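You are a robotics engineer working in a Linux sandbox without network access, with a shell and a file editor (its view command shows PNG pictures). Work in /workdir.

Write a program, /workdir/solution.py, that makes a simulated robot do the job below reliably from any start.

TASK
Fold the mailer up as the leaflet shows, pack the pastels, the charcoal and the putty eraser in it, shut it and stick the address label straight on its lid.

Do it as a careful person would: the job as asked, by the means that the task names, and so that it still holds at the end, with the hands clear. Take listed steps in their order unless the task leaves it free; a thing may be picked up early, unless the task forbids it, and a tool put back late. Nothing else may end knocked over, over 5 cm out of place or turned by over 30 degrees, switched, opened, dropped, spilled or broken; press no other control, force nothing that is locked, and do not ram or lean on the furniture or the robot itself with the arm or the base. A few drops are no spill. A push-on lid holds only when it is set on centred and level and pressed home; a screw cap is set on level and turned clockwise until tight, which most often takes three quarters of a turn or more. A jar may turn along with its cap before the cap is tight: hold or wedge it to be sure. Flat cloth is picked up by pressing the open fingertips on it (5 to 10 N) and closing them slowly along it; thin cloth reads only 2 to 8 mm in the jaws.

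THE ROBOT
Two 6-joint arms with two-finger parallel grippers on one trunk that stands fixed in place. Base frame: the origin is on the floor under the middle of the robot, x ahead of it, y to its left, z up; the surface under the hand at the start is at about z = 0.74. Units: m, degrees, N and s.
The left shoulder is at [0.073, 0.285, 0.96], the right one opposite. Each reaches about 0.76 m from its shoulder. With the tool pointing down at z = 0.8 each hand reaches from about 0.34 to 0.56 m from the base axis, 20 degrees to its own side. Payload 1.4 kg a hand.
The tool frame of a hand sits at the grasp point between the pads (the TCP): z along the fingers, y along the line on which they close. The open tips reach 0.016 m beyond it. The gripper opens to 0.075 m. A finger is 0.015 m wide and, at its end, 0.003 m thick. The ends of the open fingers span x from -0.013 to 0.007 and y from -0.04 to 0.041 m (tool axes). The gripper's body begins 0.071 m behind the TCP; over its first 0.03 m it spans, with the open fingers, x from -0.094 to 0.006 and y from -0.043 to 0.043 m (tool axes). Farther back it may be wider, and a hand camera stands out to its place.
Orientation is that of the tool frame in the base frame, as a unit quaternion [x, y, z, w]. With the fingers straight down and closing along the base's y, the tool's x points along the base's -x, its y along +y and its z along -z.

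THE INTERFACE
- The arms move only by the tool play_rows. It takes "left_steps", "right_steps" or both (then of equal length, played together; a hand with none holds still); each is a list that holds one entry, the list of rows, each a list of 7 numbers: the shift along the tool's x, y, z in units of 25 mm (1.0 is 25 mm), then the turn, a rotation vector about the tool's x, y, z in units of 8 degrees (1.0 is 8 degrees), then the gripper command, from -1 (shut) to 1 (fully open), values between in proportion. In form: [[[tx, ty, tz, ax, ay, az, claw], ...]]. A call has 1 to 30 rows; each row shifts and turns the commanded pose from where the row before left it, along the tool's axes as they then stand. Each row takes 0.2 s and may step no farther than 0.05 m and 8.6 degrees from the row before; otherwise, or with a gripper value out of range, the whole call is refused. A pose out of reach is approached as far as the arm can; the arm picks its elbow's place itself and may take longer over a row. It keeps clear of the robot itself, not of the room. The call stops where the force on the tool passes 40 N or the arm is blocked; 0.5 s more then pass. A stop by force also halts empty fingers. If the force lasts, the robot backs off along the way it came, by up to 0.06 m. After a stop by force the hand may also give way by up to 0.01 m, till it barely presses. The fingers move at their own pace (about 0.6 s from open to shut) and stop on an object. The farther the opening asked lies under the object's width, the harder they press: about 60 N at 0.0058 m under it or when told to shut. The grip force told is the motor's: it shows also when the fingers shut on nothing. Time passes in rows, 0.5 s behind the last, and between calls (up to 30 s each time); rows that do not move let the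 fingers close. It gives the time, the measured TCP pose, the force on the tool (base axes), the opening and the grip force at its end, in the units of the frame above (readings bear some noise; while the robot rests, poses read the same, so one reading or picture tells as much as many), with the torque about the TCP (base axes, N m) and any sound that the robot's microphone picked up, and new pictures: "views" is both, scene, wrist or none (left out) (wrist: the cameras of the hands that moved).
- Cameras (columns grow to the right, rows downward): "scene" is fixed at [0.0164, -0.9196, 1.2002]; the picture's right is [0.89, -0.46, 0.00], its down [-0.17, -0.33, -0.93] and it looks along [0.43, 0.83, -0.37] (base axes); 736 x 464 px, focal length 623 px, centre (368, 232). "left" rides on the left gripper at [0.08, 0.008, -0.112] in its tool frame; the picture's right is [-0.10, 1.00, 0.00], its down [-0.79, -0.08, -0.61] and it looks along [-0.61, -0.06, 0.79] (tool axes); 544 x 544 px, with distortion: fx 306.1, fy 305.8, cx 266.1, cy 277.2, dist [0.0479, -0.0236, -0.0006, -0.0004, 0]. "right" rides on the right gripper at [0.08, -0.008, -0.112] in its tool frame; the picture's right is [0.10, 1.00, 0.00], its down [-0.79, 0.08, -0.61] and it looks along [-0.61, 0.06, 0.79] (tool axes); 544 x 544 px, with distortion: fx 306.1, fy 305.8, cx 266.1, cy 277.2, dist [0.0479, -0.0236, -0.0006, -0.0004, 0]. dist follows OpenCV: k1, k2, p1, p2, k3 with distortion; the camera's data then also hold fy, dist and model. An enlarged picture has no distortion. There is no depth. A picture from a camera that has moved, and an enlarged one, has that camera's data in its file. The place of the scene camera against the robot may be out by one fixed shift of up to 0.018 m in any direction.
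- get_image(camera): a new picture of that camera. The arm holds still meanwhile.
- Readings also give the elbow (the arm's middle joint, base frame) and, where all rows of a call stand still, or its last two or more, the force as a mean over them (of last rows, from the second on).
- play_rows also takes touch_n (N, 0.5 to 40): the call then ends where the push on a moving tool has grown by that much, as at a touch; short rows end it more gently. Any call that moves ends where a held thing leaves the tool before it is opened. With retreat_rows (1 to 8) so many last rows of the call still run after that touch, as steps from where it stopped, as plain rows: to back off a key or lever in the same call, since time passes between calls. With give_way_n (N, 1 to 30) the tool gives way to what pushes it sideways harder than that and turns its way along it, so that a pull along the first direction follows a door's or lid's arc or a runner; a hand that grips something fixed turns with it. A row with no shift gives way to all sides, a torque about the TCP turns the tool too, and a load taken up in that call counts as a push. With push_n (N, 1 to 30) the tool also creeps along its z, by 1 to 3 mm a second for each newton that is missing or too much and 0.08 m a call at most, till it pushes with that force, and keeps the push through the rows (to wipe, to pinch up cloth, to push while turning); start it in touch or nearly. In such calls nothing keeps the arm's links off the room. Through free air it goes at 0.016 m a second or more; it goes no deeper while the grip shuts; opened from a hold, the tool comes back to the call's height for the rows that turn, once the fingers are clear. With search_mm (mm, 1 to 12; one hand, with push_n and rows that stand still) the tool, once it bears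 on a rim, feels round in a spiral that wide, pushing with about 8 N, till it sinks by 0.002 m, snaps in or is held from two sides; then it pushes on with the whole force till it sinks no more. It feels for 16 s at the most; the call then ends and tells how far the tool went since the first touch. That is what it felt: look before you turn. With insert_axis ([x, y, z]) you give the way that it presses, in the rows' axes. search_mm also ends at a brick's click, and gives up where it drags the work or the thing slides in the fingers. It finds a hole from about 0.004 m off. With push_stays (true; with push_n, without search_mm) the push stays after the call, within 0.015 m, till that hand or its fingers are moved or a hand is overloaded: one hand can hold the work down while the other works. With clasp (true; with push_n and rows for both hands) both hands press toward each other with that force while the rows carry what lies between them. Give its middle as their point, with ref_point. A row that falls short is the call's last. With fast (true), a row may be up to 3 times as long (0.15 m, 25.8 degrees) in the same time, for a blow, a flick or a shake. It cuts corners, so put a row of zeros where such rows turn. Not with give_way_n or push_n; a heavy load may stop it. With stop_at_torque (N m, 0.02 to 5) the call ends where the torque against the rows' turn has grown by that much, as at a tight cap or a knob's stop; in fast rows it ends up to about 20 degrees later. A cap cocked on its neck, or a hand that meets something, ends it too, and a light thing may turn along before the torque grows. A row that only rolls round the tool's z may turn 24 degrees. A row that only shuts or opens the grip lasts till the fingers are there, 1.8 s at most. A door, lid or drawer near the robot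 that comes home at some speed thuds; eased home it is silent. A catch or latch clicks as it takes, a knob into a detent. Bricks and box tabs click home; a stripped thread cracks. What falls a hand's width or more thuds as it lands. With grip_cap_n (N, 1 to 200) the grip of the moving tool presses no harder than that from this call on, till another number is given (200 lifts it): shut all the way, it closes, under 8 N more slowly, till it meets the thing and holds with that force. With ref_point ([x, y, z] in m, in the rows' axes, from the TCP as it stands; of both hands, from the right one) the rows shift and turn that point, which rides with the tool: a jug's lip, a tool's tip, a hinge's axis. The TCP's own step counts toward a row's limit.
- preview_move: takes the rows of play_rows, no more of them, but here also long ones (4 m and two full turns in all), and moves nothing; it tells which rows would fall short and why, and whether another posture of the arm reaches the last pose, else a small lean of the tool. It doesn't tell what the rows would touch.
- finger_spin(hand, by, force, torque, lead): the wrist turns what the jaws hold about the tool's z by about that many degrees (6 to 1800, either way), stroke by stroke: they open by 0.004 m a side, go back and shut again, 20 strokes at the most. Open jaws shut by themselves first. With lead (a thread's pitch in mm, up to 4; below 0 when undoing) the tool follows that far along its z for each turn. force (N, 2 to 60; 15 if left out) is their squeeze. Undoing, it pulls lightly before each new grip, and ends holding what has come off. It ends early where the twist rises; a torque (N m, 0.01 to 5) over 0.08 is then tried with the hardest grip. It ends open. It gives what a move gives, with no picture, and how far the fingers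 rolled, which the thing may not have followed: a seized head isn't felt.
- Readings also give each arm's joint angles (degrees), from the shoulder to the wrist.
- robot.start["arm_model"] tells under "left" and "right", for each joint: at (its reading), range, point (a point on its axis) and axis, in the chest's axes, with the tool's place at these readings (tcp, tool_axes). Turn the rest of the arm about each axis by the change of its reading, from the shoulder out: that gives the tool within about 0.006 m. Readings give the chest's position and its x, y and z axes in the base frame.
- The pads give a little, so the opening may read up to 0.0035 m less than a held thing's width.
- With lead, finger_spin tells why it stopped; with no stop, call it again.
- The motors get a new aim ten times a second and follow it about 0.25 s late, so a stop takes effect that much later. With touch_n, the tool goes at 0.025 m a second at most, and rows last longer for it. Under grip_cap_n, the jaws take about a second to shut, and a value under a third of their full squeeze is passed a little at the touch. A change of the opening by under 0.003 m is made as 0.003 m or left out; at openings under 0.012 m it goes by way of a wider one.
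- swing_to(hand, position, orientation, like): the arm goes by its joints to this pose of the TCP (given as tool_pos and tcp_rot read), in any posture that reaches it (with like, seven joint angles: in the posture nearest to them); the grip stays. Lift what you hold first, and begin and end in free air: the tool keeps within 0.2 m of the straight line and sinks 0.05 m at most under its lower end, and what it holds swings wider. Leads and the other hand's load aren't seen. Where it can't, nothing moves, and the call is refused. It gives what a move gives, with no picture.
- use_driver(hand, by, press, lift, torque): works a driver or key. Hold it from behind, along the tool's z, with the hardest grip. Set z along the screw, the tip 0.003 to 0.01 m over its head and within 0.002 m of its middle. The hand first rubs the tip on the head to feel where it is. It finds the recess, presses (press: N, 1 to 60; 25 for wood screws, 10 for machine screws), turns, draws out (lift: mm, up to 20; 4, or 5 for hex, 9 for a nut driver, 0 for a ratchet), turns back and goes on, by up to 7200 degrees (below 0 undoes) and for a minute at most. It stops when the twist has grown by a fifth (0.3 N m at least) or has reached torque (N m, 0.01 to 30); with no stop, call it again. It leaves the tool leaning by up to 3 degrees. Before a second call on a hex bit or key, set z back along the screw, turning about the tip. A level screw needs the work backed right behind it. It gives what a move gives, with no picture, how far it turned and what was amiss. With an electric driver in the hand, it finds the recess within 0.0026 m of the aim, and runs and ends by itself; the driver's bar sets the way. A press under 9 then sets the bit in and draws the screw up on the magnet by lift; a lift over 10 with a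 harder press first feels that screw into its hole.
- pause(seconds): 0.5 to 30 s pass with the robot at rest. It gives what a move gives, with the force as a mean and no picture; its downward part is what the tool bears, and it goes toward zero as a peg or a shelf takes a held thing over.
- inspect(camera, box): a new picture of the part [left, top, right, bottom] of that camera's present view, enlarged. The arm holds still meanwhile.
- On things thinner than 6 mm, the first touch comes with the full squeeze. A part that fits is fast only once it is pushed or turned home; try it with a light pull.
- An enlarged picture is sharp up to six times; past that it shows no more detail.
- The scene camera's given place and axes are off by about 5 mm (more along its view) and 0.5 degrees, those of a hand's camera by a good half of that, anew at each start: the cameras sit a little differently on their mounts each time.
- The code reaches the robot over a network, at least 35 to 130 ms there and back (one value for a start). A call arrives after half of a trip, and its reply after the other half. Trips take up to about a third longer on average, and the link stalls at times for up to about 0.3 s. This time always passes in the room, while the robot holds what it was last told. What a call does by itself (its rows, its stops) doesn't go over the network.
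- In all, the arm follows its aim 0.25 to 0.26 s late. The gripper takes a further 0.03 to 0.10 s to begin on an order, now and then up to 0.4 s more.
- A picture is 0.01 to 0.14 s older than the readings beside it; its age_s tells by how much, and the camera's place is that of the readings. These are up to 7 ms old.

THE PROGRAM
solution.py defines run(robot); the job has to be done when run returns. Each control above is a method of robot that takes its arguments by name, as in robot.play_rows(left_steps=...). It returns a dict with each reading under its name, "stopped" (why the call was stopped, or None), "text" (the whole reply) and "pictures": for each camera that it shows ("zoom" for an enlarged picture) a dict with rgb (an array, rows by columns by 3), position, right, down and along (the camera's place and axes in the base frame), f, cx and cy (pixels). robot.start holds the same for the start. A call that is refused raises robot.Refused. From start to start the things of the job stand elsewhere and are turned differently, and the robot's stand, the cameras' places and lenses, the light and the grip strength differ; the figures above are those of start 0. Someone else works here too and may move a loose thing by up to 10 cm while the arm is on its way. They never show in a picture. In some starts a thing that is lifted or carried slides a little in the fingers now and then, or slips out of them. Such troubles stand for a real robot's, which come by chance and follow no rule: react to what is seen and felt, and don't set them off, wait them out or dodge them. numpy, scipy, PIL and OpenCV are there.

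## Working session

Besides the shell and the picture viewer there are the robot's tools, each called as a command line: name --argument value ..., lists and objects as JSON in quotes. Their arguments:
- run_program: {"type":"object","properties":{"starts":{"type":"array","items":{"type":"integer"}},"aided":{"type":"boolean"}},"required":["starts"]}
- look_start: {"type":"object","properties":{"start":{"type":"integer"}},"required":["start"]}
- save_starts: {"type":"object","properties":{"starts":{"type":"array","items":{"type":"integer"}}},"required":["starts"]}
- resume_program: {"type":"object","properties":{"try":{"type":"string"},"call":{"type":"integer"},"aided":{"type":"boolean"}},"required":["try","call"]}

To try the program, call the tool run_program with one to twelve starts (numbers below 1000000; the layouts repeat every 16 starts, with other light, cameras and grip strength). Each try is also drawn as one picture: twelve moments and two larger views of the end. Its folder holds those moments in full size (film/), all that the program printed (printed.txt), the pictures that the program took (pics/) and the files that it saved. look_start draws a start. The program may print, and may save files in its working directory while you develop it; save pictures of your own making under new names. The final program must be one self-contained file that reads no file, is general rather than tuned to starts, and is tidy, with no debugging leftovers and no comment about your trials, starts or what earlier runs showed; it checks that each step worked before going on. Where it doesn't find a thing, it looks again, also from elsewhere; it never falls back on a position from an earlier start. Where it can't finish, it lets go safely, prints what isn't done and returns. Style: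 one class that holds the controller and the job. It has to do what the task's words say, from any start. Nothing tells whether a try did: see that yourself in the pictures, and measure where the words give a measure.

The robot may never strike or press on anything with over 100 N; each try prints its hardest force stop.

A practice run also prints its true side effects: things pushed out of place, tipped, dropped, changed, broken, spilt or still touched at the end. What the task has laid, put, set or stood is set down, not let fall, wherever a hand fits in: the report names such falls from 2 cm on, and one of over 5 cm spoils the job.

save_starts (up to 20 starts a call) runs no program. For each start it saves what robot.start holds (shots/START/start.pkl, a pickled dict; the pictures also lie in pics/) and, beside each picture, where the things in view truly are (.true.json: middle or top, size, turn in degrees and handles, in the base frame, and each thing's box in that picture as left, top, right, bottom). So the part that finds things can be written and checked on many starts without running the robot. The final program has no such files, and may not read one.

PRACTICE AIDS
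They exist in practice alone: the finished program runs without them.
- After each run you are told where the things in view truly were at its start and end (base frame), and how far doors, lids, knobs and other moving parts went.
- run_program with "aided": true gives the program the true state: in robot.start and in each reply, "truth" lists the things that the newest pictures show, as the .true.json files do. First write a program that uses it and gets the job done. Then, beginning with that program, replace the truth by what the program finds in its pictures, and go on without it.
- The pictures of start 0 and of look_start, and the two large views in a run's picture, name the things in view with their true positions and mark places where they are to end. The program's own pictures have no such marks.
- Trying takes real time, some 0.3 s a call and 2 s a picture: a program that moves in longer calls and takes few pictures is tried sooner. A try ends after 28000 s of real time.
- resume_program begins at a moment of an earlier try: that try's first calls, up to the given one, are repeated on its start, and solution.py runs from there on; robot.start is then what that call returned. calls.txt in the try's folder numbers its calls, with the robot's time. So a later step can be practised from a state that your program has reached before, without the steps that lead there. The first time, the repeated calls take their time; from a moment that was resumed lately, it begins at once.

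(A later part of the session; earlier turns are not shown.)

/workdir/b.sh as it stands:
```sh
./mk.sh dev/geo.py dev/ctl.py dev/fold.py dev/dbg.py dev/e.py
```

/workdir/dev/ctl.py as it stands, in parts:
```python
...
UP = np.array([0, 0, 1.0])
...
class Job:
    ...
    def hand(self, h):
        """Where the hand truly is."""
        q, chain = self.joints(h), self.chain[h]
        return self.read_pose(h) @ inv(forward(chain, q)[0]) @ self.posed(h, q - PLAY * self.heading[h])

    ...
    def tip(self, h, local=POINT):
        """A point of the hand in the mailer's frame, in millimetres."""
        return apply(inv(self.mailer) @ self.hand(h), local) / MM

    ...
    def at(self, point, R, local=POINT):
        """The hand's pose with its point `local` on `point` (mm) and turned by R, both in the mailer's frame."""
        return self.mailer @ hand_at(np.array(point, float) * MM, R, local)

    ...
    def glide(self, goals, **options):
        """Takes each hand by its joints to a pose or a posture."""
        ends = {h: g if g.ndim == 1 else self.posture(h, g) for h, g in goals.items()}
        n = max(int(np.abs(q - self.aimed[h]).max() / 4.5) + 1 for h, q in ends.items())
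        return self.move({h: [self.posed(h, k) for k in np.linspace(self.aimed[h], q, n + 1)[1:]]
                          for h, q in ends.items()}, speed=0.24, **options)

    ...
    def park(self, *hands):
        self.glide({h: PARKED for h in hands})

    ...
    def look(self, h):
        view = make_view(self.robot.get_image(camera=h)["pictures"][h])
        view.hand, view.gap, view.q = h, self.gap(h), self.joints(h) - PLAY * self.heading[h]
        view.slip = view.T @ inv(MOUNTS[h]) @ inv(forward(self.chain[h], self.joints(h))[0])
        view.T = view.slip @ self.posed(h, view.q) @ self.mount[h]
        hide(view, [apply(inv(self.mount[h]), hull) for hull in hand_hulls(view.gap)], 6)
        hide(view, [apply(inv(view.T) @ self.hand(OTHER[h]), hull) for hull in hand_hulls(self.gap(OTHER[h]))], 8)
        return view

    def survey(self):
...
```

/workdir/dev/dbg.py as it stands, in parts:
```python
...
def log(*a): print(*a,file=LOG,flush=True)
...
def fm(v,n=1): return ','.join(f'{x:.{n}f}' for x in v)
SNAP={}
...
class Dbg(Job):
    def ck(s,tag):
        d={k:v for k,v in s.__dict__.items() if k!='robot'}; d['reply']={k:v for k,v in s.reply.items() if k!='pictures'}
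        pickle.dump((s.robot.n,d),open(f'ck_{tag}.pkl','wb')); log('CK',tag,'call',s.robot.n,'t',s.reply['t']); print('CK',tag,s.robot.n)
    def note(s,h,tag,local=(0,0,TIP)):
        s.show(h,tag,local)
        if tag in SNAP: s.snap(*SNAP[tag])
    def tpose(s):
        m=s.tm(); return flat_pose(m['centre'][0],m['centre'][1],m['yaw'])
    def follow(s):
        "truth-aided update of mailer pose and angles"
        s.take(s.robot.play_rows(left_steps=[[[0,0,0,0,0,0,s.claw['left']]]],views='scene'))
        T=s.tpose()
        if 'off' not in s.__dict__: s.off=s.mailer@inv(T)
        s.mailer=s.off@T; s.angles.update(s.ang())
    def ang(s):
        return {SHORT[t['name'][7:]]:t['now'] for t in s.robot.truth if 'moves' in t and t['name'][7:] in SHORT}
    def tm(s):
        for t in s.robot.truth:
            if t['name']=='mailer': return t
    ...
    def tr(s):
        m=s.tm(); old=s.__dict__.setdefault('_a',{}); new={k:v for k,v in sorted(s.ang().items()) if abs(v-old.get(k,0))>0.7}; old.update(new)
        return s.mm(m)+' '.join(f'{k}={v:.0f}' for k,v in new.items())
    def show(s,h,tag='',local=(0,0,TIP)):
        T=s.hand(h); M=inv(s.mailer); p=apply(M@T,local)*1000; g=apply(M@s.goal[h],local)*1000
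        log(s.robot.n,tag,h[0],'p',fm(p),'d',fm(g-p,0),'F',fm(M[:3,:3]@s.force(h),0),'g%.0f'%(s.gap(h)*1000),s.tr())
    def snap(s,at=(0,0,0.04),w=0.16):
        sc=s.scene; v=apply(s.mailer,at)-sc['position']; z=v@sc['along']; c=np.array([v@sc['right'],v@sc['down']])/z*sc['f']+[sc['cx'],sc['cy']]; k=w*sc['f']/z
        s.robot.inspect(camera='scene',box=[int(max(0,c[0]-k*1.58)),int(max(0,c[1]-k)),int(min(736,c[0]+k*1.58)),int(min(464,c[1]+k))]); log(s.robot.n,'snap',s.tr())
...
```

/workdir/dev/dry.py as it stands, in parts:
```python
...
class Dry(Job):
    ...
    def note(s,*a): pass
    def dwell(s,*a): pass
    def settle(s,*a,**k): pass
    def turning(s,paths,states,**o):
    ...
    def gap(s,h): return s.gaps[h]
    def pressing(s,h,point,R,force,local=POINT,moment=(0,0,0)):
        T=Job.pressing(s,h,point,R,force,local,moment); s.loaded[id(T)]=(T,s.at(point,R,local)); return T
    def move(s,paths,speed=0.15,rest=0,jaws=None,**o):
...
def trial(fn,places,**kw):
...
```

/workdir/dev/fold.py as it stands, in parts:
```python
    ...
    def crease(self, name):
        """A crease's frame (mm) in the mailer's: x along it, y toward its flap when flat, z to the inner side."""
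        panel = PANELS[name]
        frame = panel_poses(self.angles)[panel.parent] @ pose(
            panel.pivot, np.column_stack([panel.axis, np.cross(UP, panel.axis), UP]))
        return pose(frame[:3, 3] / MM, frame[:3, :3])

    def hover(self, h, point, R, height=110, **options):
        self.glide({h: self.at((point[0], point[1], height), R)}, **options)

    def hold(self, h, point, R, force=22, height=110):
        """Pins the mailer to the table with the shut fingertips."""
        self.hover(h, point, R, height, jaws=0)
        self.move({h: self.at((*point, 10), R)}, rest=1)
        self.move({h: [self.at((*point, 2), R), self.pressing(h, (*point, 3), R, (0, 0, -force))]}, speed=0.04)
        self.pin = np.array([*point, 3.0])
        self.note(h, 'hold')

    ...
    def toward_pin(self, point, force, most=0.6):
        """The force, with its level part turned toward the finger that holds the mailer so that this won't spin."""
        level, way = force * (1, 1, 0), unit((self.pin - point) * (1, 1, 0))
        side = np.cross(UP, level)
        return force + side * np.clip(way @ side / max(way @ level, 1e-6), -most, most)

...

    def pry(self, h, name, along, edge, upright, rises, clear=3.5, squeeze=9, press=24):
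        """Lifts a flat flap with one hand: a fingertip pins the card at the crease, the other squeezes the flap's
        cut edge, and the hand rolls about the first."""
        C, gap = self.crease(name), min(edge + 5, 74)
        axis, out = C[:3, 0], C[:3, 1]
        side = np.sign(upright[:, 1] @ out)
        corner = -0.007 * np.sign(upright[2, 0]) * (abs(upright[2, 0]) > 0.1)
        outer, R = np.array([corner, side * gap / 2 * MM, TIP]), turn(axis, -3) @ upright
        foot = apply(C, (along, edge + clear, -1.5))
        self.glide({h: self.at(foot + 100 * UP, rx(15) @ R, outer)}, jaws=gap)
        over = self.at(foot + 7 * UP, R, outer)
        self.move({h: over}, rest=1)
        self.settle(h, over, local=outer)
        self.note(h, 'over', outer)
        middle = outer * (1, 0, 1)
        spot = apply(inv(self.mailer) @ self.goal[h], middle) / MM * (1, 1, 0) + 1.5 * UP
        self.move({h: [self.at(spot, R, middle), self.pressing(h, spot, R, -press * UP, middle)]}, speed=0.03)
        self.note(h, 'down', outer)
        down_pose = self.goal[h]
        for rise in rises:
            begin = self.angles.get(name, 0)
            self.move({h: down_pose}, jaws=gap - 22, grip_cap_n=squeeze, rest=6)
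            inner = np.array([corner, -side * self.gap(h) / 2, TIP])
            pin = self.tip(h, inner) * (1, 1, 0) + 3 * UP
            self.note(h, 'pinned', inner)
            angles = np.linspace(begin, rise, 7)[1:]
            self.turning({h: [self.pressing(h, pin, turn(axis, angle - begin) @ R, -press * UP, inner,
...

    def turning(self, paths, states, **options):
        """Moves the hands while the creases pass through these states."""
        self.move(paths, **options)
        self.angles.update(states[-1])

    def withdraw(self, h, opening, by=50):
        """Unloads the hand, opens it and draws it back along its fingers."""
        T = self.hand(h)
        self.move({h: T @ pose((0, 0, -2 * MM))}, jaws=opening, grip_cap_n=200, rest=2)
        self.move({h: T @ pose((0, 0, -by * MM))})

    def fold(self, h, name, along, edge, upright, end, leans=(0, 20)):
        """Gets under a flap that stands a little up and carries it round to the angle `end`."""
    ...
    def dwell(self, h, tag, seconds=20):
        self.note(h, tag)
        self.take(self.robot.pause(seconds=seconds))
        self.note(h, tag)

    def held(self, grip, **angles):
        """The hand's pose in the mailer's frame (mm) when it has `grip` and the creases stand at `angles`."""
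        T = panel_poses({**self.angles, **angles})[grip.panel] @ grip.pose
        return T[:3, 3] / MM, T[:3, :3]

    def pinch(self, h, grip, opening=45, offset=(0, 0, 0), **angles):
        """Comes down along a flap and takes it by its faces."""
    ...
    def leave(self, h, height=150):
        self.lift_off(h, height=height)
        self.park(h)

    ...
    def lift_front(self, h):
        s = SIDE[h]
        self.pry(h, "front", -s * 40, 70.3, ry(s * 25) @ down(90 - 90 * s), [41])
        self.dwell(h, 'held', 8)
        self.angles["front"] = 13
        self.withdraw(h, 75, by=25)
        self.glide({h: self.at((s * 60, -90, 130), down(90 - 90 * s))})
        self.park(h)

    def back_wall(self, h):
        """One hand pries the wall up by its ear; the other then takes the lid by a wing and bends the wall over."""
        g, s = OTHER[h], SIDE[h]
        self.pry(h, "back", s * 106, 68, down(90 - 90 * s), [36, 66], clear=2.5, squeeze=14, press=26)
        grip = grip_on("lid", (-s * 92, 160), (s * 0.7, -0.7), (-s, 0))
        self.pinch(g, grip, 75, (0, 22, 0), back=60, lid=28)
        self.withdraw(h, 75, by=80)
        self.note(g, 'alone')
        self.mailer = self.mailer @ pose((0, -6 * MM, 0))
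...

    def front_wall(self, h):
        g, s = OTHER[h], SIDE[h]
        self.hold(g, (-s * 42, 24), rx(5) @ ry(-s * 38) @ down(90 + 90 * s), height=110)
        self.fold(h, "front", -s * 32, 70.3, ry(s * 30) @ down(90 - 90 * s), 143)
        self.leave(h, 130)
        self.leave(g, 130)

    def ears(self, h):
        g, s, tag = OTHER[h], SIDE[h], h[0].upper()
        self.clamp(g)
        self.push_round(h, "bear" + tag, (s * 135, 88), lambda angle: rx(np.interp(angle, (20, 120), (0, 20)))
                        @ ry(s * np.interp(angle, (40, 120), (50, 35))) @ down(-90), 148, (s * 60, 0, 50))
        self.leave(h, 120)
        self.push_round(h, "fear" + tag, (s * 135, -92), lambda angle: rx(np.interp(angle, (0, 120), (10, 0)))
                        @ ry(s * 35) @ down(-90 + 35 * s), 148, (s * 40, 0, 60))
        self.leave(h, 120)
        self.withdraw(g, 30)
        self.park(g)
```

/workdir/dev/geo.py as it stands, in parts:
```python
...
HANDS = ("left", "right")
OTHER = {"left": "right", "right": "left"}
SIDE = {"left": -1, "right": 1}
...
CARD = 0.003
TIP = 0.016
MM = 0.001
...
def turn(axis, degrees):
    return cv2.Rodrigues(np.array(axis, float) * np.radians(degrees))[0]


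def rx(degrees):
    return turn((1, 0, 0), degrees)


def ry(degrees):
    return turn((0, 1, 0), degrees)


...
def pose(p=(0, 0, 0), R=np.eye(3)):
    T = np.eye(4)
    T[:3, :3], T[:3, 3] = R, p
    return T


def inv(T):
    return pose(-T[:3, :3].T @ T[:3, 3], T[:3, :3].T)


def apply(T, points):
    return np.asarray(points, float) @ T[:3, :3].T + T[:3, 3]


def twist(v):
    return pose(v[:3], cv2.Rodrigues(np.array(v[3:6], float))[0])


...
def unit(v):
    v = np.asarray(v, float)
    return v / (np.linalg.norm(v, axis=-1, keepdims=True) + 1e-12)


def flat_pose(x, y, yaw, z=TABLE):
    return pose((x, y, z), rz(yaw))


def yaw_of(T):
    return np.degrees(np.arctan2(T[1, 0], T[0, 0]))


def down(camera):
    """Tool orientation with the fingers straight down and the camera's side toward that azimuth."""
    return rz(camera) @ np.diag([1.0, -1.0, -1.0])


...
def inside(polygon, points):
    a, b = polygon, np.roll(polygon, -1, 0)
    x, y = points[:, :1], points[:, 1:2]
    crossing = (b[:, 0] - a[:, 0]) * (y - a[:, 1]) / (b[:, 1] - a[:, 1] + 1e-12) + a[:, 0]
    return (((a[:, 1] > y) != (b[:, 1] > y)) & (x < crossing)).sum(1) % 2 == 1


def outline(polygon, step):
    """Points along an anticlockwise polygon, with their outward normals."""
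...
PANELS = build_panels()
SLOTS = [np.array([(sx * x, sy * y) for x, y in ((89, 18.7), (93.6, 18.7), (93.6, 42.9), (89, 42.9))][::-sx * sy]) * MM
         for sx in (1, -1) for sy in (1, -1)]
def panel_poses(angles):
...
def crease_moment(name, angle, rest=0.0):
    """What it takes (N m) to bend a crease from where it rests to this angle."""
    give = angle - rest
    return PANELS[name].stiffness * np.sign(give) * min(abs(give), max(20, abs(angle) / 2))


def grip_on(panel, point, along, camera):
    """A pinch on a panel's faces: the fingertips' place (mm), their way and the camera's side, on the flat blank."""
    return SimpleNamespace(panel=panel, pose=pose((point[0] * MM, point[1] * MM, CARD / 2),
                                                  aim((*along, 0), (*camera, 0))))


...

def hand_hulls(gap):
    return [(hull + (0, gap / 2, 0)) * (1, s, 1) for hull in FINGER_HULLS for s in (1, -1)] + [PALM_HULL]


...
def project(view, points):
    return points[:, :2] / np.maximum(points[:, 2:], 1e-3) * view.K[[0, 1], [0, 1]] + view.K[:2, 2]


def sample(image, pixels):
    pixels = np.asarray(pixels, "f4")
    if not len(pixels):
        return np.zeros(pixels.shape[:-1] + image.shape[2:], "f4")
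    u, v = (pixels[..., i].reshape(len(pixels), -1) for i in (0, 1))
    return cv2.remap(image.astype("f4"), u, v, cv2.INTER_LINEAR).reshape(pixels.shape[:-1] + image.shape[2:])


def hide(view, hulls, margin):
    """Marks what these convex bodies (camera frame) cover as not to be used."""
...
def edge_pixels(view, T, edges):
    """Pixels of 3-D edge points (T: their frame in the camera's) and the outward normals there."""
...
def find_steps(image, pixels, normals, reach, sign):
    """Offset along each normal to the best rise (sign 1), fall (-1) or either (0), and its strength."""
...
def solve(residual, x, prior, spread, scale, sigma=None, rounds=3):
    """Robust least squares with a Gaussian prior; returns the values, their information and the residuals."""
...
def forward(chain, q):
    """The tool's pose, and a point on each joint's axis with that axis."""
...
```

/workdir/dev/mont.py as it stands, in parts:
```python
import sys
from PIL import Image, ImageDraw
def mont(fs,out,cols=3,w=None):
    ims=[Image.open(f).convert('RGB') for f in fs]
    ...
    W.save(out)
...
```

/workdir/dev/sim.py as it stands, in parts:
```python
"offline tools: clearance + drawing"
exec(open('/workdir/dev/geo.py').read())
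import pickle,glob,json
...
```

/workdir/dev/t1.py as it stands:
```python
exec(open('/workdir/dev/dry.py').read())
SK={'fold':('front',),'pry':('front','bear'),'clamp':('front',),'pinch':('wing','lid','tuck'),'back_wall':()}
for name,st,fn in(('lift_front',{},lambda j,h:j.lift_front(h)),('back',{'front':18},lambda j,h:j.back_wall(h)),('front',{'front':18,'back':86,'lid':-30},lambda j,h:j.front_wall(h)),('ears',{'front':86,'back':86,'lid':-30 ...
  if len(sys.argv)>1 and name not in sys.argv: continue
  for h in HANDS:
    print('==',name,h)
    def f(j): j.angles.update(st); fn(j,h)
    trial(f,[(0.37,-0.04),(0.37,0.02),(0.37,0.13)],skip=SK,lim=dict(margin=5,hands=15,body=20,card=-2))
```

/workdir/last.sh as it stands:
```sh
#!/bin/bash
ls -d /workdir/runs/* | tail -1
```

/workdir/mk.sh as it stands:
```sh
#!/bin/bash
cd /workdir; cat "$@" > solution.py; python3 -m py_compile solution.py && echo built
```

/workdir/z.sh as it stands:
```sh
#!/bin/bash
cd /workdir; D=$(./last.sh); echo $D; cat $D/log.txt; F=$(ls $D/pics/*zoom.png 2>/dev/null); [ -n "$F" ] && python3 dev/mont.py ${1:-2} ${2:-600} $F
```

resume_program --try "033_start13" --call 60 --aided true

```text
start 13: the program ran to its end; ended at 223 s after 39 calls; force stops 0; side effects: none; picture: runs/034_start13/film.png
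truly, at the start (base frame, m): mailer middle [0.376, 0.023, 0.741], turned -99.0 degrees; pastels middle [0.502, -0.299, 0.757], turned -73.0 degrees; mailer inside top [0.38, 0.023, 0.743], turned -99.0 degrees; charcoal middle [0.429, -0.317, 0.756], turned -79.0 degrees; putty eraser middle [0.369, -0.342, 0.756], turned -68.0 degrees; label middle [0.398, 0.38, 0.815], turned -90.0 degrees; mailer front wall middle [0.283, 0.038, 0.741], turned to 0.0 degrees (shut 90.0, open 0.0); mailer right inner wall middle [0.343, -0.185, 0.741], turned to 0.0 degrees (shut 90.0, open 0.0); mailer right wall top middle [0.349, -0.147, 0.741], turned to 0.0 degrees (shut 90.0, open 0.0); mailer left front ear middle [0.303, 0.158, 0.741], turned to -0.0 degrees (shut 90.0, open 0.0); mailer right outer wall middle [0.355, -0.109, 0.741], turned to -0.0 degrees (shut 90.0, open 0.0); mailer right front ear middle [0.265, -0.082, 0.741], turned to -0.0 degrees (shut 90.0, open 0.0); picking board middle [0.439, -0.315, 0.744], turned -76.0 degrees; mailer left outer wall middle [0.397, 0.156, 0.741], turned to -0.0 degrees (shut 90.0, open 0.0); mailer right back ear middle [0.449, -0.111, 0.741], turned to 0.0 degrees (shut 90.0, open 0.0); mailer left wall top middle [0.403, 0.194, 0.741], turned to 0.0 degrees (shut 90.0, open 0.0)
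truly, at the end (base frame, m): mailer middle [0.358, 0.038, 0.753], turned -90.0 degrees; pastels middle [0.502, -0.299, 0.757], turned -73.0 degrees; mailer inside top [0.362, 0.038, 0.754], turned -90.0 degrees; charcoal middle [0.429, -0.317, 0.756], turned -79.0 degrees; putty eraser middle [0.369, -0.342, 0.756], turned -68.0 degrees; label middle [0.398, 0.38, 0.815], turned -90.0 degrees; label feeder middle [0.424, 0.38, 0.777], turned -90.0 degrees; mailer left inner wall middle [0.357, 0.249, 0.754], turned to -0.0 degrees (shut 90.0, open 0.0); mailer left wall top middle [0.357, 0.211, 0.754], turned to 0.1 degrees (shut 90.0, open 0.0); picking board middle [0.439, -0.315, 0.744], turned -76.0 degrees; mailer left front ear middle [0.27, 0.159, 0.782], turned to 0.0 degrees (shut 90.0, open 0.0); mailer right inner wall middle [0.36, -0.173, 0.754], turned to -0.0 degrees (shut 90.0, open 0.0); mailer left outer wall middle [0.357, 0.172, 0.754], turned to 0.4 degrees (shut 90.0, open 0.0); mailer right wall top middle [0.359, -0.134, 0.754], turned to 0.1 degrees (shut 90.0, open 0.0); mailer right front ear middle [0.271, -0.084, 0.782], turned to 0.0 degrees (shut 90.0, open 0.0); mailer left back ear middle [0.449, 0.16, 0.742], turned to -0.0 degrees (shut 90.0, open 0.0)
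truly, parts that move: mailer front wall turns from 90 (shut) to 0 (open) degrees: 0 at the start, 0 to 41.5 on the way, 17.9 at the end; mailer right inner wall turns from 90 (shut) to 0 (open) degrees: 0 at the start, 0 to 0 on the way, -0 at the end; mailer right wall top turns from 90 (shut) to 0 (open) degrees: 0 at the start, 0 to 0.1 on the way, 0.1 at the end; mailer left front ear turns from 90 (shut) to 0 (open) degrees: -0 at the start, -0 to -0 on the way, 0 at the end; mailer right outer wall turns from 90 (shut) to 0 (open) degrees: -0 at the start, -0 to -0 on the way, 0 at the end; mailer right front ear turns from 90 (shut) to 0 (open) degrees: -0 at the start, -0 to -0 on the way, 0 at the end; mailer left outer wall turns from 90 (shut) to 0 (open) degrees: -0 at the start, -0 to 2.4 on the way, 0.4 at the end; mailer right back ear turns from 90 (shut) to 0 (open) degrees: 0 at the start, 0 to 0 on the way, 0 at the end
CK back 98
```

```bash
cd /workdir && ./z.sh 2 500
```

```text
/workdir/runs/034_start13
66 over l p -106.7,130.6,6.2 d 0,1,-1 F -2,-6,1 g75 front=18
67 down l p -106.2,128.7,-4.0 d 11,1,-18 F 1,-2,25 g74 
68 pinned l p -104.8,62.9,-0.9 d 9,-2,-17 F -1,0,23 g65 M(0.365,0.04,0.742,-93.0,t0) 
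69 pried l p -109.0,58.5,-2.4 d 6,-35,-22 F -1,1,21 g64 back=34 bearL=1
69 held l p -108.2,86.2,14.6 d 5,-33,-26 F -1,1,21 g64 
70 held l p -107.8,87.1,15.5 d 5,-34,-27 F -0,1,21 g64 
71 opened l p -107.3,64.9,1.4 d 5,-41,-26 F -1,-1,21 g74 M(0.366,0.04,0.754,-93.0,t12) back=12
72 back l p -107.7,69.0,-1.4 d 12,-8,-17 F 1,-5,25 g75 
73 pinned l p -106.9,73.4,-2.2 d 11,-6,-16 F 1,5,24 g53 bearL=0 outerL=2
74 pried l p -108.0,71.9,-2.3 d -1,-46,-40 F -2,4,17 g51 
76 astride r p 92.6,116.2,95.1 d -1,1,-2 F 0,-0,2 g75 
77 pinched r p 91.3,93.9,89.9 d 1,2,3 F 0,6,-2 g0 
78 snap 
80 alone r p 91.3,94.0,89.9 d 1,2,3 F -1,5,-2 g0 M(0.358,0.039,0.754,-90.0,t12) outerL=1
83 hold l p 51.7,-42.9,-0.1 d -9,-33,-24 F -3,-5,25 g0 M(0.356,0.038,0.741,-90.0,t0) 
84 on way r p 96.1,66.3,89.1 d -0,3,2 F -0,4,-2 g0 
85 on way r p 104.2,23.4,84.5 d -1,3,2 F -1,4,-2 g0 
86 on way r p 111.1,-5.8,78.5 d 1,-1,-1 F -1,4,-2 g0 
87 on way r p 118.7,-16.9,67.2 d -1,1,-2 F 0,1,2 g0 M(0.357,0.038,0.741,-90.0,t0) 
88 on way r p 121.0,-27.8,52.6 d -3,1,-1 F 1,-0,2 g0 
88 bent r p 121.0,-27.8,52.6 d -3,1,-1 F 1,-0,2 g0 
89 snap 
90 bent r p 120.8,-26.7,51.4 d -3,-0,0 F 1,-2,2 g0 
91 snap 
94 let go r p 156.2,88.4,158.6 d 1,-4,6 F -1,1,-2 g75 
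M(0.358,0.038,0.753,-90.0,t12) 
CK back call 98 t 223.1
99 snap 
```

```bash
cd /workdir && python3 - <<'E'
s=open('dev/fold.py').read()
old=s[s.index("        down_pose = self.goal[h]"):s.index("    def turning")]
new='''        self.move({h: self.goal[h]}, jaws=gap - 18, grip_cap_n=squeeze, rest=6)
        inner = np.array([corner, -side * self.gap(h) / 2, TIP])
        pin = self.tip(h, inner) * (1, 1, 0) + 3 * UP
        self.note(h, 'pinned', inner)
        angles = np.linspace(0, rise, 7)[1:]
        self.turning({h: [self.pressing(h, pin, turn(axis, angle) @ R, -press * UP, inner,
                                        crease_moment(name, angle) * axis) for angle in angles]},
                     [{name: angle} for angle in angles], speed=0.06)
        self.note(h, 'pried', inner)
        self.dwell(h, 'held', 8)
        self.angles[name] = 13

    def hook(self, h, name, along, edge, upright, end, depth=12):
        """Hooks the shut fingers behind the edge of a flap that stands a little up, and pulls it up to `end`."""
        C, begin = self.crease(name), self.angles[name]
        axis, out = C[:3, 0], C[:3, 1]

        def behind(angle, off=0.0):
            roll = turn(axis, np.interp(angle, (begin, 40, 100), (0, 3, 55)))
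            point = apply(C @ pose(R=rx(angle)), (along, edge, -1.5)) + roll @ ((3.5 + off) * out - depth * UP)
            return point + UP * max(0, 3 - point[2]), roll @ upright

        point, R = behind(begin, 2)
        self.hover(h, point, R, height=70, jaws=0)
        self.move({h: self.at(point + 20 * UP, R)}, rest=1)
        self.settle(h, self.at(point + 20 * UP, R))
        self.move({h: self.at(point, R)}, speed=0.05, rest=1)
        self.note(h, 'behind')
        angles, path = np.linspace(begin, end, 11), []
        for angle in angles:
            point, R = behind(angle)
            force = C[:3, :3] @ rx(angle) @ (0, -1, 1) * max(crease_moment(name, angle, begin) / (edge * MM), 2)
            path.append(self.pressing(h, point, R, self.toward_pin(point, force)))
        for i in range(0, 11, 3):
            self.turning({h: path[i:i + 3]}, [{name: angle} for angle in angles[i:i + 3]], speed=0.06)
            self.note(h, 'on way')
        self.dwell(h, 'hooked')
        angles = np.linspace(end, 0.6 * end, 5)[1:]
        self.turning({h: [self.at(*behind(angle, 2)) for angle in angles]}, [{name: angle} for angle in angles])
        self.move({h: self.goal[h] @ pose((0, 0, -60 * MM))})
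        self.note(h, 'let go')

'''
s=s.replace(old,new).replace("upright, rises, clear","upright, rise, clear").replace("down(90 - 90 * s), [41])","down(90 - 90 * s), 41)")
s=s.replace('''        self.dwell(h, 'held', 8)
        self.angles["front"] = 13
''','')
old=s[s.index("    def back_wall"):s.index("    def front_wall")]
new='''    def lift_back(self, h):
        """While the other hand pins the floor, pries the back wall up by its ear and pulls it upright."""
        g, s = OTHER[h], SIDE[h]
        self.hold(g, (s * 30, -42), rx(15) @ ry(-s * 35) @ down(90 + 90 * s))
        self.pry(h, "back", s * 108, 67.6, down(90 - 90 * s), 38, clear=3, squeeze=13, press=26)
        self.withdraw(h, 75, by=45)
        self.hook(h, "back", s * 116, 67, ry(s * 25) @ down(90 - 90 * s), 102)

    def back_wall(self, h):
        """Takes the lid by a wing and bends the back wall over with it."""
        s, begin = SIDE[h], self.angles["back"]
        grip = grip_on("lid", (s * 92, 160), (-s * 0.7, -0.7), (s, 0))
        self.pinch(h, grip, 75, (0, 22, 0), lid=88 - begin)
        states = [{"back": a, "lid": 88 - a} for a in np.linspace(begin, 143, 10)]
        path = []
        for state in states:
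            point, R = self.held(grip, **state)
            wall, lid = crease_moment("back", state["back"], begin), crease_moment("lid", state["lid"])
            arm, weight = rx(state["back"]) @ (0, 0.0711, 0), np.interp(state["back"], (70, 120), (3, 16))
            force = np.array([0, (-weight * arm[1] - wall + lid) / arm[2], -weight])
            moment = np.array([lid, 0, 0]) - np.cross(point * MM - arm - (point[0] * MM, 0.059, 0), force)
            path.append(self.pressing(h, point, R, force, moment=moment))
        for i in range(0, 10, 2):
            self.turning({h: path[i:i + 2]}, states[i:i + 2], speed=0.08)
            self.note(h, 'on way')
        self.dwell(h, 'bent')
        states = [{"back": a, "lid": np.interp(a, (90, 143), (-15, -56))} for a in np.linspace(143, 90, 5)[1:]]
        self.turning({h: [self.at(*self.held(grip, **state)) for state in states]}, states, speed=0.08)
        self.angles.update(back=86, lid=-28)
        self.withdraw(h, 75, by=90)
        self.note(h, 'let go')
        self.park(h)
        self.leave(OTHER[h], 110)

'''
s=s.replace(old,new)
open('dev/fold.py','w').write(s)
open('dev/t1.py','w').write('''exec(open('/workdir/dev/dry.py').read())
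SK={'fold':('front',),'pry':('front','bear'),'clamp':('front',),'pinch':('wing','lid','tuck'),'back_wall':()}
for name,st,fn in(('lift_front',{},lambda j,h:j.lift_front(h)),('back',{'front':18},lambda j,h:(j.lift_back(h),j.back_wall(h))),('front',{'front':18,'back':86,'lid':-30},lambda j,h:j.front_wall(h)),('ears',{'front':86,'back':86,'lid':-30},lambda j,h:j.ears(h))):
  if len(sys.argv)>1 and name not in sys.argv: continue
  for h in HANDS:
    print('==',name,h)
    def f(j): j.angles.update(st); fn(j,h)
    trial(f,[(0.37,0.02),(0.37,0.13)] if h=='left' else [(0.37,-0.04)],skip=SK,lim=dict(margin=5,hands=15,body=20,card=-2))
''')
E
python3 dev/t1.py back
```

```text
== back left
(0.37, 0.02)
   hands -4 pry:281<lift_back<f 
   hands -3 withdraw:326<lift_back<f 
   hands 1 withdraw:327<lift_back<f 
   hands 7 hook:299<lift_back<f 
   card -2 hook:310<lift_back<f l bearL
   card -4 hook:314<lift_back<f l wingL
   card -28 back_wall:443<f l wingL
   card -28 back_wall:447<f l wingL
(0.37, 0.13)
   FAIL the left hand can't reach [0.489 0.304 0.916]: [ -12.   46.   58.   88.   47. -106.] ['<lambda>:3', 'back_wall:432', 'pinch:366']
   hands -4 pry:281<lift_back<f 
   hands -3 withdraw:326<lift_back<f 
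   hands 1 withdraw:327<lift_back<f 
   hands 6 hook:299<lift_back<f 
   card -2 hook:310<lift_back<f l bearL
   card -4 hook:314<lift_back<f l wingL
== back right
(0.37, -0.04)
   hands -4 pry:281<lift_back<f 
   hands -3 withdraw:326<lift_back<f 
   hands 1 withdraw:327<lift_back<f 
   hands 7 hook:299<lift_back<f 
   card -2 hook:310<lift_back<f r bearR
   card -4 hook:314<lift_back<f r wingR
   card -28 back_wall:443<f r wingR
   card -28 back_wall:447<f r wingR
   margin 3 withdraw:327<back_wall<f r[  1  43  64  85  45 -89]
   margin 3 park:139<back_wall<f r[  0  41  66  85  47 -84]
```

```bash
cd /workdir && python3 - <<'E'
s=open('dev/fold.py').read()
s=s.replace("self.hold(g, (s * 30, -42), rx(15) @ ry(-s * 35) @ down(90 + 90 * s))","self.hold(g, (s * 18, -45), rx(15) @ ry(-s * 42) @ down(90 + 90 * s))")
s=s.replace('''down(90 - 90 * s), 102)
''','''down(90 - 90 * s), 102)
        self.park(h)
        self.leave(g, 110)
''')
s=s.replace('''        s, begin = SIDE[h], self.angles["back"]
''','''        g, s, begin = OTHER[h], SIDE[h], self.angles["back"]
        self.hold(g, (s * 40, -45), rx(25) @ ry(-s * 30) @ down(90 + 90 * s))
''').replace("self.leave(OTHER[h], 110)","self.leave(g, 110)")
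open('dev/fold.py','w').write(s)
s=open('dev/t1.py').read()
s=s.replace("j.back_wall(h)","j.back_wall(OTHER[h])").replace("'back_wall':()","'back_wall':('wing',)")
open('dev/t1.py','w').write(s)
E
python3 dev/t1.py back
```

```text
== back left
(0.37, 0.02)
   hands 9 withdraw:327<lift_back<f 
   hands 13 hook:299<lift_back<f 
   card -2 hook:310<lift_back<f l bearL
   card -4 hook:314<lift_back<f l wingL
(0.37, 0.13)
   hands 9 withdraw:327<lift_back<f 
   hands 12 hook:299<lift_back<f 
   card -2 hook:310<lift_back<f l bearL
   card -4 hook:314<lift_back<f l wingL
== back right
(0.37, -0.04)
   hands 10 withdraw:327<lift_back<f 
   hands 14 hook:299<lift_back<f 
   card -2 hook:310<lift_back<f r bearR
   card -4 hook:314<lift_back<f r wingR
```

```bash
cd /workdir && cat > dev/e.py <<'E'
def exp(robot):
    j=begin(robot,('033_start13','front')); j.robot.truth=robot.start['truth']; j.follow()
    SNAP['hooked']=((0,0.03,0.08),0.2)
    j.lift_back('left'); SNAP.clear(); j.follow(); log(j.tr()); j.ck('lifted')
    SNAP['bent']=((0,0.03,0.08),0.2)
    j.back_wall('right'); j.follow(); log(j.tr()); j.ck('back'); SNAP.clear(); j.snap((0,0.03,0.08),0.2)
E
python3 - <<'E'
s=open('/workdir/dev/dbg.py').read()
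s=s.replace("if tag in SNAP: s.snap(*SNAP[tag])","if tag in SNAP: s.snap(*SNAP.pop(tag))")
open('/workdir/dev/dbg.py','w').write(s)
E
./b.sh
```

```text
built
```

resume_program --try "033_start13" --call 60 --aided true

```text
start 13: the program ran to its end; ended at 271 s after 54 calls; force stops 0; side effects: none; picture: runs/035_start13/film.png
truly, at the start (base frame, m): mailer middle [0.376, 0.023, 0.741], turned -99.0 degrees; pastels middle [0.502, -0.299, 0.757], turned -73.0 degrees; mailer inside top [0.38, 0.023, 0.743], turned -99.0 degrees; charcoal middle [0.429, -0.317, 0.756], turned -79.0 degrees; putty eraser middle [0.369, -0.342, 0.756], turned -68.0 degrees; label middle [0.398, 0.38, 0.815], turned -90.0 degrees; mailer front wall middle [0.283, 0.038, 0.741], turned to 0.0 degrees (shut 90.0, open 0.0); mailer right inner wall middle [0.343, -0.185, 0.741], turned to 0.0 degrees (shut 90.0, open 0.0); mailer right wall top middle [0.349, -0.147, 0.741], turned to 0.0 degrees (shut 90.0, open 0.0); mailer left front ear middle [0.303, 0.158, 0.741], turned to -0.0 degrees (shut 90.0, open 0.0); mailer right outer wall middle [0.355, -0.109, 0.741], turned to -0.0 degrees (shut 90.0, open 0.0); mailer right front ear middle [0.265, -0.082, 0.741], turned to -0.0 degrees (shut 90.0, open 0.0); picking board middle [0.439, -0.315, 0.744], turned -76.0 degrees; mailer left outer wall middle [0.397, 0.156, 0.741], turned to -0.0 degrees (shut 90.0, open 0.0); mailer right back ear middle [0.449, -0.111, 0.741], turned to 0.0 degrees (shut 90.0, open 0.0); mailer left wall top middle [0.403, 0.194, 0.741], turned to 0.0 degrees (shut 90.0, open 0.0)
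truly, at the end (base frame, m): mailer middle [0.371, 0.041, 0.742], turned -93.0 degrees; pastels middle [0.502, -0.299, 0.757], turned -73.0 degrees; mailer inside top [0.375, 0.041, 0.743], turned -93.0 degrees; charcoal middle [0.429, -0.317, 0.756], turned -79.0 degrees; putty eraser middle [0.369, -0.342, 0.756], turned -68.0 degrees; label middle [0.398, 0.38, 0.815], turned -90.0 degrees; label feeder middle [0.424, 0.38, 0.777], turned -90.0 degrees; mailer left inner wall middle [0.38, 0.252, 0.742], turned to -0.0 degrees (shut 90.0, open 0.0); picking board middle [0.439, -0.315, 0.744], turned -76.0 degrees; mailer left wall top middle [0.378, 0.214, 0.742], turned to 0.1 degrees (shut 90.0, open 0.0); mailer left front ear middle [0.285, 0.167, 0.752], turned to 0.0 degrees (shut 90.0, open 0.0); mailer left outer wall middle [0.377, 0.175, 0.742], turned to -0.0 degrees (shut 90.0, open 0.0); mailer right inner wall middle [0.361, -0.169, 0.742], turned to -0.0 degrees (shut 90.0, open 0.0); mailer right wall top middle [0.363, -0.131, 0.742], turned to 0.1 degrees (shut 90.0, open 0.0); mailer left back ear middle [0.469, 0.158, 0.742], turned to 0.0 degrees (shut 90.0, open 0.0); folded orange t-shirt middle [0.422, 0.585, 0.771], turned -89.0 degrees
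truly, parts that move: mailer front wall turns from 90 (shut) to 0 (open) degrees: 0 at the start, 0 to 17.9 on the way, 17.9 at the end; mailer right inner wall turns from 90 (shut) to 0 (open) degrees: 0 at the start, 0 to 0 on the way, -0 at the end; mailer right wall top turns from 90 (shut) to 0 (open) degrees: 0 at the start, 0 to 0.1 on the way, 0.1 at the end; mailer left front ear turns from 90 (shut) to 0 (open) degrees: -0 at the start, -0 to -0 on the way, 0 at the end; mailer right outer wall turns from 90 (shut) to 0 (open) degrees: -0 at the start, -0 to -0 on the way, 0 at the end; mailer right front ear turns from 90 (shut) to 0 (open) degrees: -0 at the start, -0 to -0 on the way, 0 at the end; mailer left outer wall turns from 90 (shut) to 0 (open) degrees: -0 at the start, -0 to -0 on the way, -0 at the end; mailer right back ear turns from 90 (shut) to 0 (open) degrees: 0 at the start, 0 to 0 on the way, 0 at the end
CK lifted 93
CK back 113
```

```bash
cd /workdir && ./z.sh 3 420
```

```text
/workdir/runs/035_start13
64 hold r p -11.0,-45.1,-2.3 d 42,-30,-34 F 7,-3,26 g0 M(0.367,0.044,0.741,-93.0,t0) front=18
69 over l p -107.8,130.2,5.8 d 3,-0,-3 F -3,-5,1 g75 
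70 down l p -110.1,129.2,-1.9 d 17,-1,-20 F 0,-5,28 g74 
71 pinned l p -109.2,73.7,-1.2 d 16,-9,-17 F 0,-0,23 g55 M(0.367,0.044,0.742,-93.0,t0) 
72 pried l p -111.4,69.7,-2.9 d 4,-39,-25 F -0,-1,22 g54 M(0.367,0.044,0.741,-93.0,t0) 
72 held l p -110.9,92.6,12.3 d 3,-37,-29 F -0,-1,22 g54 
73 held l p -110.7,93.4,12.8 d 3,-38,-30 F -1,-2,23 g54 
81 behind l p -116.8,129.7,5.7 d 1,0,-3 F 1,-1,2 g0 
82 on way l p -112.6,101.9,18.5 d 5,2,4 F 1,5,-3 g0 
83 on way l p -106.1,65.7,35.6 d 2,8,2 F -0,3,-2 g0 
84 on way l p -106.6,31.0,27.3 d 1,7,5 F 0,3,-2 g0 
85 on way l p -111.1,12.3,16.9 d 1,7,4 F -0,1,3 g0 
85 hooked l p -111.1,12.3,16.9 d 1,7,4 F -0,1,3 g0 
86 snap 
87 hooked l p -110.7,17.3,21.3 d 1,2,-0 F 0,0,2 g0 M(0.368,0.044,0.741,-93.0,t0) 
89 let go l p -141.9,87.1,101.9 d 1,-5,-1 F 2,4,-1 g0 
M(0.368,0.044,0.742,-93.0,t0) 
CK lifted call 93 t 215.0
96 hold l p 34.9,-46.5,-0.5 d -28,-35,-27 F -3,-3,24 g0 M(0.371,0.041,0.741,-93.0,t0) 
98 astride r p 93.6,114.6,95.2 d -2,2,-1 F 0,-1,4 g75 
99 pinched r p 92.2,93.1,89.7 d -0,1,4 F -2,6,-1 g0 
100 on way r p 96.4,87.2,90.3 d -0,-1,3 F -2,5,-1 g0 
101 on way r p 103.0,40.3,87.3 d 0,-3,2 F -1,4,-1 g0 
102 on way r p 113.4,-1.6,77.1 d -2,2,2 F -1,4,-1 g0 
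103 on way r p 118.9,-15.9,65.2 d -1,4,1 F -1,4,-2 g0 M(0.371,0.041,0.741,-92.0,t0) 
104 on way r p 120.5,-32.1,49.5 d -2,4,1 F -1,4,-2 g0 
104 bent r p 120.5,-32.1,49.5 d -2,4,1 F -1,4,-2 g0 
105 snap 
106 bent r p 119.3,-30.0,50.1 d -1,2,1 F -0,4,-2 g0 
109 let go r p 151.9,90.8,160.6 d 2,-5,3 F 0,0,-1 g75 
M(0.371,0.041,0.742,-93.0,t0) 
CK back call 113 t 270.9
114 snap 
```

```bash
cd /workdir
cat > dev/art.py <<'E'


# ---------------------------------------------------------------- the folded mailer in a picture

def build_rim():
    """Points on every panel's outline: their panel, place, outward direction, and whether the edge is a cut one."""
    rows = []
    for i, (name, panel) in enumerate(PANELS.items()):
        for shape in [panel.shape] + (SLOTS if name == "base" else []):
            p, n = outline(shape, 4 * MM)
            joined = np.any([inside(other.shape, p + 0.4 * MM * n) for other in PANELS.values() if other is not panel], 0)
            rows.append(np.c_[np.full(len(p), i), p, n, ~joined])
    rows = np.vstack(rows)
    zero = np.zeros(len(rows))
    return SimpleNamespace(panel=rows[:, 0].astype(int), points=np.c_[rows[:, 1:3], zero + CARD / 2],
                           outward=np.c_[rows[:, 3:5], zero], cut=rows[:, 5] > 0)


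RIM = build_rim()


def rim_edges(T, angles):
    """The outline of each panel's face that is turned to the camera; T is the mailer's pose in the camera's frame."""
    poses = T @ np.array(list(panel_poses(angles).values()))
    R, t = poses[RIM.panel, :3, :3], poses[RIM.panel, :3, 3]
    points, outward = np.einsum("nij,nj->ni", R, RIM.points) + t, np.einsum("nij,nj->ni", R, RIM.outward)
    face = -R[:, :, 2] * np.sign((R[:, :, 2] * points).sum(1))[:, None]
    tangents = np.cross(face, outward)
    round_edge = unit(np.cross(tangents, points))
    round_edge *= np.sign((round_edge * outward).sum(1))[:, None]
    return points + CARD / 2 * np.where(RIM.cut[:, None], face, round_edge), tangents, outward, face, poses


def card_depth(poses, view, pixels):
    """How far along the view each pixel's ray meets a panel other than its own."""
    rays = np.c_[(pixels - view.K[:2, 2]) / view.K[[0, 1], [0, 1]], np.ones(len(pixels))]
    depth = np.full(len(pixels), np.inf)
    for i, (panel, P) in enumerate(zip(PANELS.values(), poses)):
        eye, way = inv(P)[:3, 3], rays @ P[:3, :3]
        t = (CARD / 2 - eye[2]) / (way[:, 2] + 1e-12)
        spots = eye[:2] + t[:, None] * way[:, :2]
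        near = np.flatnonzero((t > 0) & (t < depth) & (RIM.panel != i)
                              & (spots > panel.shape.min(0)).all(1) & (spots < panel.shape.max(0)).all(1))
        near = near[inside(panel.shape, spots[near])]
        depth[near] = t[near]
    return depth


def shown_rim(view, T, angles):
    """The rim's pixels and normals, and where on it the card's colour should be seen to end."""
    points, tangents, outward, face, poses = rim_edges(T, angles)
    pixels, normals = edge_pixels(view, np.eye(4), (points, tangents, outward))
    within, beyond = (card_depth(poses, view, pixels + d * normals) for d in (-2, 4))
    cut_width = ((project(view, points - CARD * face) - pixels) * normals).sum(1) * RIM.cut
    broad = ((pixels - project(view, points - 25 * MM * outward)) * normals).sum(1) > 4
    clear = np.minimum(within, beyond) > points[:, 2] - CARD
    framed = (sample(view.valid, pixels - 3 * normals) > 0.99) & (sample(view.valid, pixels + 3 * normals) > 0.99)
    return pixels, normals, clear & broad & framed & (points[:, 2] > 0.03) & (np.isinf(beyond) | (cut_width > 1.3))


def agreement(view, T, angles, edges=True):
    """How well the picture shows the mailer in this place and shape."""
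    stencil = np.zeros(view.votes.shape, "u1")
    for panel, P in zip(PANELS.values(), panel_poses(angles).values()):
        corners = apply(T @ P, np.c_[panel.shape, np.full(len(panel.shape), CARD / 2)])
        corners[:, 2] = np.maximum(corners[:, 2], 0.02)
        cv2.fillPoly(stencil, [np.round(project(view, corners) * 8 - 4).astype("i4")], 1, shift=4)
    score = 4 * view.votes[stencil > 0].sum()
    if edges:
        pixels, normals, shown = shown_rim(view, T, angles)
        teal = [sample(view.teal, pixels[shown] + d * normals[shown]) for d in (-4, 0, 1.5, 3)]
        score += 40 * (np.clip((teal[0] - np.min(teal[1:], 0)) / 0.2, 0, 1) * (teal[0] > 0.2) - 0.4).sum()
    return score


def fit_mailer(view, mailer, angles, doubt, loose):
    """The mailer's place and crease angles, and for each panel how many points of its rim fit and should show.

    `doubt` gives the range to search for each crease that may stand anywhere; the `loose` ones are about known."""
    view.votes = cv2.resize((np.clip((view.teal - 0.22) * 12, -1, 1) * view.valid).astype("f4"), None, fx=0.5, fy=0.5,
                            interpolation=cv2.INTER_AREA)
    names = list(doubt) + [name for name in loose if name not in doubt]
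    camera = inv(view.T)

    def state(x):
        return (twist(x[3:9]) @ camera @ mailer @ flat_pose(*x[:3], 0), {**angles, **dict(zip(names, x[9:]))})

    x = np.r_[np.zeros(9), [angles.get(name, 0.0) for name in names]]
    for step in (32, 16, 8, 4, 2):
        for i, name in enumerate(doubt, 9) if step in (32, 4) else ():
            trials = [np.r_[x[:i], angle, x[i + 1:]] for angle in np.arange(*doubt[name], 3.0)]
            x = max([x] + trials, key=lambda x: agreement(view, *state(x), edges=step < 8))
        sizes = np.r_[MM, MM, 0.3, np.zeros(6), np.full(len(doubt), 0.5), np.zeros(len(names) - len(doubt))]
        moves = [sign * step * d for d in np.diag(sizes)[sizes > 0] for sign in (1, -1)]
        best = agreement(view, *state(x), edges=False)
        for _ in range(6 if step > 2 else 0):
            scores = [agreement(view, *state(x + d), edges=False) for d in moves]
            if max(scores) < best + 60 * step:
                break
            x, best = x + moves[int(np.argmax(scores))], max(scores)
    prior = x.copy()
    spread = np.r_[0.01, 0.01, 4, [MM] * 3, [0.005] * 3, np.full(len(names), 4.0)]
    for reach in (10, 7, 5, 3, 2, 2):
        pixels, normals, shown = shown_rim(view, *state(x))
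        offset, strength = find_steps(view.chroma, pixels, normals, reach, -1)
        goal = pixels + (offset[:, None] + 0.3) * normals
        card = sample(view.teal, goal - 3 * normals)
        use = shown & (strength > 4) & (card > 0.2) & (sample(view.teal, goal + 1.5 * normals) < 0.75 * card)
        if use.sum() < 25:
            return None
        x, H, r = solve(lambda x: ((project(view, rim_edges(*state(x))[0][use]) - goal[use]) * normals[use]).sum(1),
                        x, prior, spread, max(reach * 0.4, 0.8), rounds=2)
    good = np.bincount(RIM.panel[use][np.abs(r) < 1.3], minlength=len(PANELS))
    return SimpleNamespace(mailer=mailer @ flat_pose(*x[:3], 0), angles=state(x)[1], T=state(x)[0],
                           sigma=np.sqrt(np.diag(np.linalg.inv(H))), share=good.sum() / shown.sum(),
                           good=dict(zip(PANELS, good)),
                           shown=dict(zip(PANELS, np.bincount(RIM.panel[shown], minlength=len(PANELS)))))
E
echo './mk.sh dev/geo.py dev/art.py dev/ctl.py dev/fold.py dev/dbg.py dev/e.py' > b.sh
sed -i "s#^exec(open('/workdir/dev/geo.py').read())#exec(open('/workdir/dev/geo.py').read()+open('/workdir/dev/art.py').read())#" dev/sim.py
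python3 - <<'E'
s=open('/workdir/dev/ctl.py').read()
s=s.replace('''        hide(view, [apply(inv(view.T) @ self.hand(OTHER[h]), hull) for hull in hand_hulls(self.gap(OTHER[h]))], 8)
        return view
''','''        g = OTHER[h]
        joints = forward(self.chain[g], self.joints(g))[1]
        links = [(self.hand(g), hull) for hull in hand_hulls(self.gap(g)) + WRIST_HULLS]
        links += [(np.eye(4), np.vstack([joints[i] + BALL, joints[i + 1] + BALL])) for i in (2, 3)]
        hide(view, [apply(inv(view.T) @ T, hull) for T, hull in links], 8)
        return view

    def overlook(self, h):
        """Brings the hand's camera to where it sees the whole mailer."""
        self.glide({h: self.at((SIDE[h] * 130, -105, 190), down(-90 + SIDE[h] * 38))}, jaws=75, rest=2)

    def locate(self, h, **doubt):
        """Learns the mailer's place and shape from the hand's camera; the named creases may stand anywhere in a range."""
        view = self.look(h)
        fit = fit_mailer(view, self.mailer, self.angles, doubt, [name for name, angle in self.angles.items() if abs(angle) > 3])
        self.seen(view, fit, doubt)
        if fit and fit.share > 0.5:
            self.mailer, self.angles = fit.mailer, fit.angles
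            return fit
''')
open('/workdir/dev/ctl.py','w').write(s)
s=open('/workdir/dev/geo.py').read()
s=s.replace('''

def hand_hulls(gap):''','''WRIST_HULLS = [np.array([(x, y, z) for x in xs for y in (-w, w) for z in zs]) * MM
               for xs, w, zs in (((-80, -10), 35, (-125, -205)), ((-10, 104), 20, (-107, -139)))]
BALL = unit([(x, y, z) for x in (-1, 0, 1) for y in (-1, 0, 1) for z in (-1, 0, 1)]) * 50 * MM


def hand_hulls(gap):''',1)
open('/workdir/dev/geo.py','w').write(s)
s=open('/workdir/dev/dbg.py').read()
s=s.replace('''    def tpose(s):''','''    def seen(s,view,fit,doubt):
        tr=s.ang(); m=s.tm()
        d=dict(view.__dict__); d.pop('votes',0)
        pickle.dump(dict(view={k:(v.astype('f2') if k in('colour','chroma','teal','grey') else v) for k,v in d.items()},mailer=s.mailer,angles=dict(s.angles),doubt=doubt,true=tr,tm=m),open(f'view_{s.robot.n:03d}.pkl','wb'))
        if not fit: log(s.robot.n,'SEE',view.hand[0],'no fit'); return
        mv=inv(s.mailer)@fit.mailer; e=inv(s.tpose())@fit.mailer if m else np.eye(4)
        log(s.robot.n,'SEE',view.hand[0],'%.2f/%d'%(fit.share,sum(fit.shown.values())),'mv',fm([*mv[:2,3]*1000,yaw_of(mv)]),'err',fm([*e[:2,3]*1000,yaw_of(e)],0),' '.join(f"{k}={v:.0f}"+(f"({tr[k]:.0f})" if k in tr and abs(tr[k]-v)>2 else '') for k,v in fit.angles.items() if k in doubt or (k in tr and abs(tr[k]-v)>3)))
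    def tpose(s):''')
open('/workdir/dev/dbg.py','w').write(s)
s=open('/workdir/dev/dry.py').read()
s=s.replace("    def dwell(s,*a): pass","    def dwell(s,*a): pass\n    def locate(s,*a,**k): return True")
open('/workdir/dev/dry.py','w').write(s)
s=open('/workdir/dev/fold.py').read()
s=s.replace('''        over = self.at(foot + 7 * UP, R, outer)
''','''        self.move({h: self.at(foot + 30 * UP, R, outer)}, rest=2)
        self.locate(h)
        over = self.at(foot + 7 * UP, R, outer)
''')
s=s.replace('''        self.move({h: self.at(point + 20 * UP, R)}, rest=1)
        self.settle(h, self.at(point + 20 * UP, R))
''','''        self.move({h: self.at(point + 35 * UP, R)}, rest=2)
        self.locate(h, **{name: (0, 40)})
        begin = self.angles[name]
        point, R = behind(begin, 2)
        self.move({h: self.at(point + 20 * UP, R)}, rest=1)
        self.settle(h, self.at(point + 20 * UP, R))
''')
s=s.replace('''        self.park(h)
        self.leave(g, 110)

    def back_wall''','''        self.overlook(h)
        self.locate(h, back=(0, 100))
        self.park(h)
        self.leave(g, 110)

    def back_wall''')
s=s.replace('''        grip = grip_on("lid", (s * 92''','''        self.overlook(h)
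        self.locate(h)
        grip = grip_on("lid", (s * 92''')
open('/workdir/dev/fold.py','w').write(s)
E
cat > dev/e.py <<'E'
def exp(robot):
    j=begin(robot,('033_start13','front')); j.robot.truth=robot.start['truth']
    for h in HANDS:
        j.overlook(h); j.locate(h,front=(0,60)); j.park(h)
    SNAP['hooked']=((0,0.03,0.08),0.2)
    j.lift_back('left'); SNAP.clear(); j.ck('lifted')
    if j.angles['back']<45: return
    SNAP['bent']=((0,0.03,0.08),0.2)
    j.back_wall('right'); j.overlook('left'); j.locate('left',back=(50,110),lid=(-60,30)); j.park('left'); j.ck('back'); SNAP.clear(); j.snap((0,0.03,0.08),0.2)
E
./b.sh; python3 dev/t1.py back
```

```text
built
== back left
(0.37, 0.02)
   hands 9 withdraw:350<lift_back<f 
   hands 13 hook:318<lift_back<f 
   card -2 hook:333<lift_back<f l bearL
   card -4 hook:337<lift_back<f l wingL
(0.37, 0.13)
   hands 9 withdraw:350<lift_back<f 
   hands 12 hook:318<lift_back<f 
   card -2 hook:333<lift_back<f l bearL
   card -4 hook:337<lift_back<f l wingL
== back right
(0.37, -0.04)
   hands 10 withdraw:350<lift_back<f 
   hands 14 hook:318<lift_back<f 
   card -2 hook:333<lift_back<f r bearR
   card -4 hook:337<lift_back<f r wingR
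```

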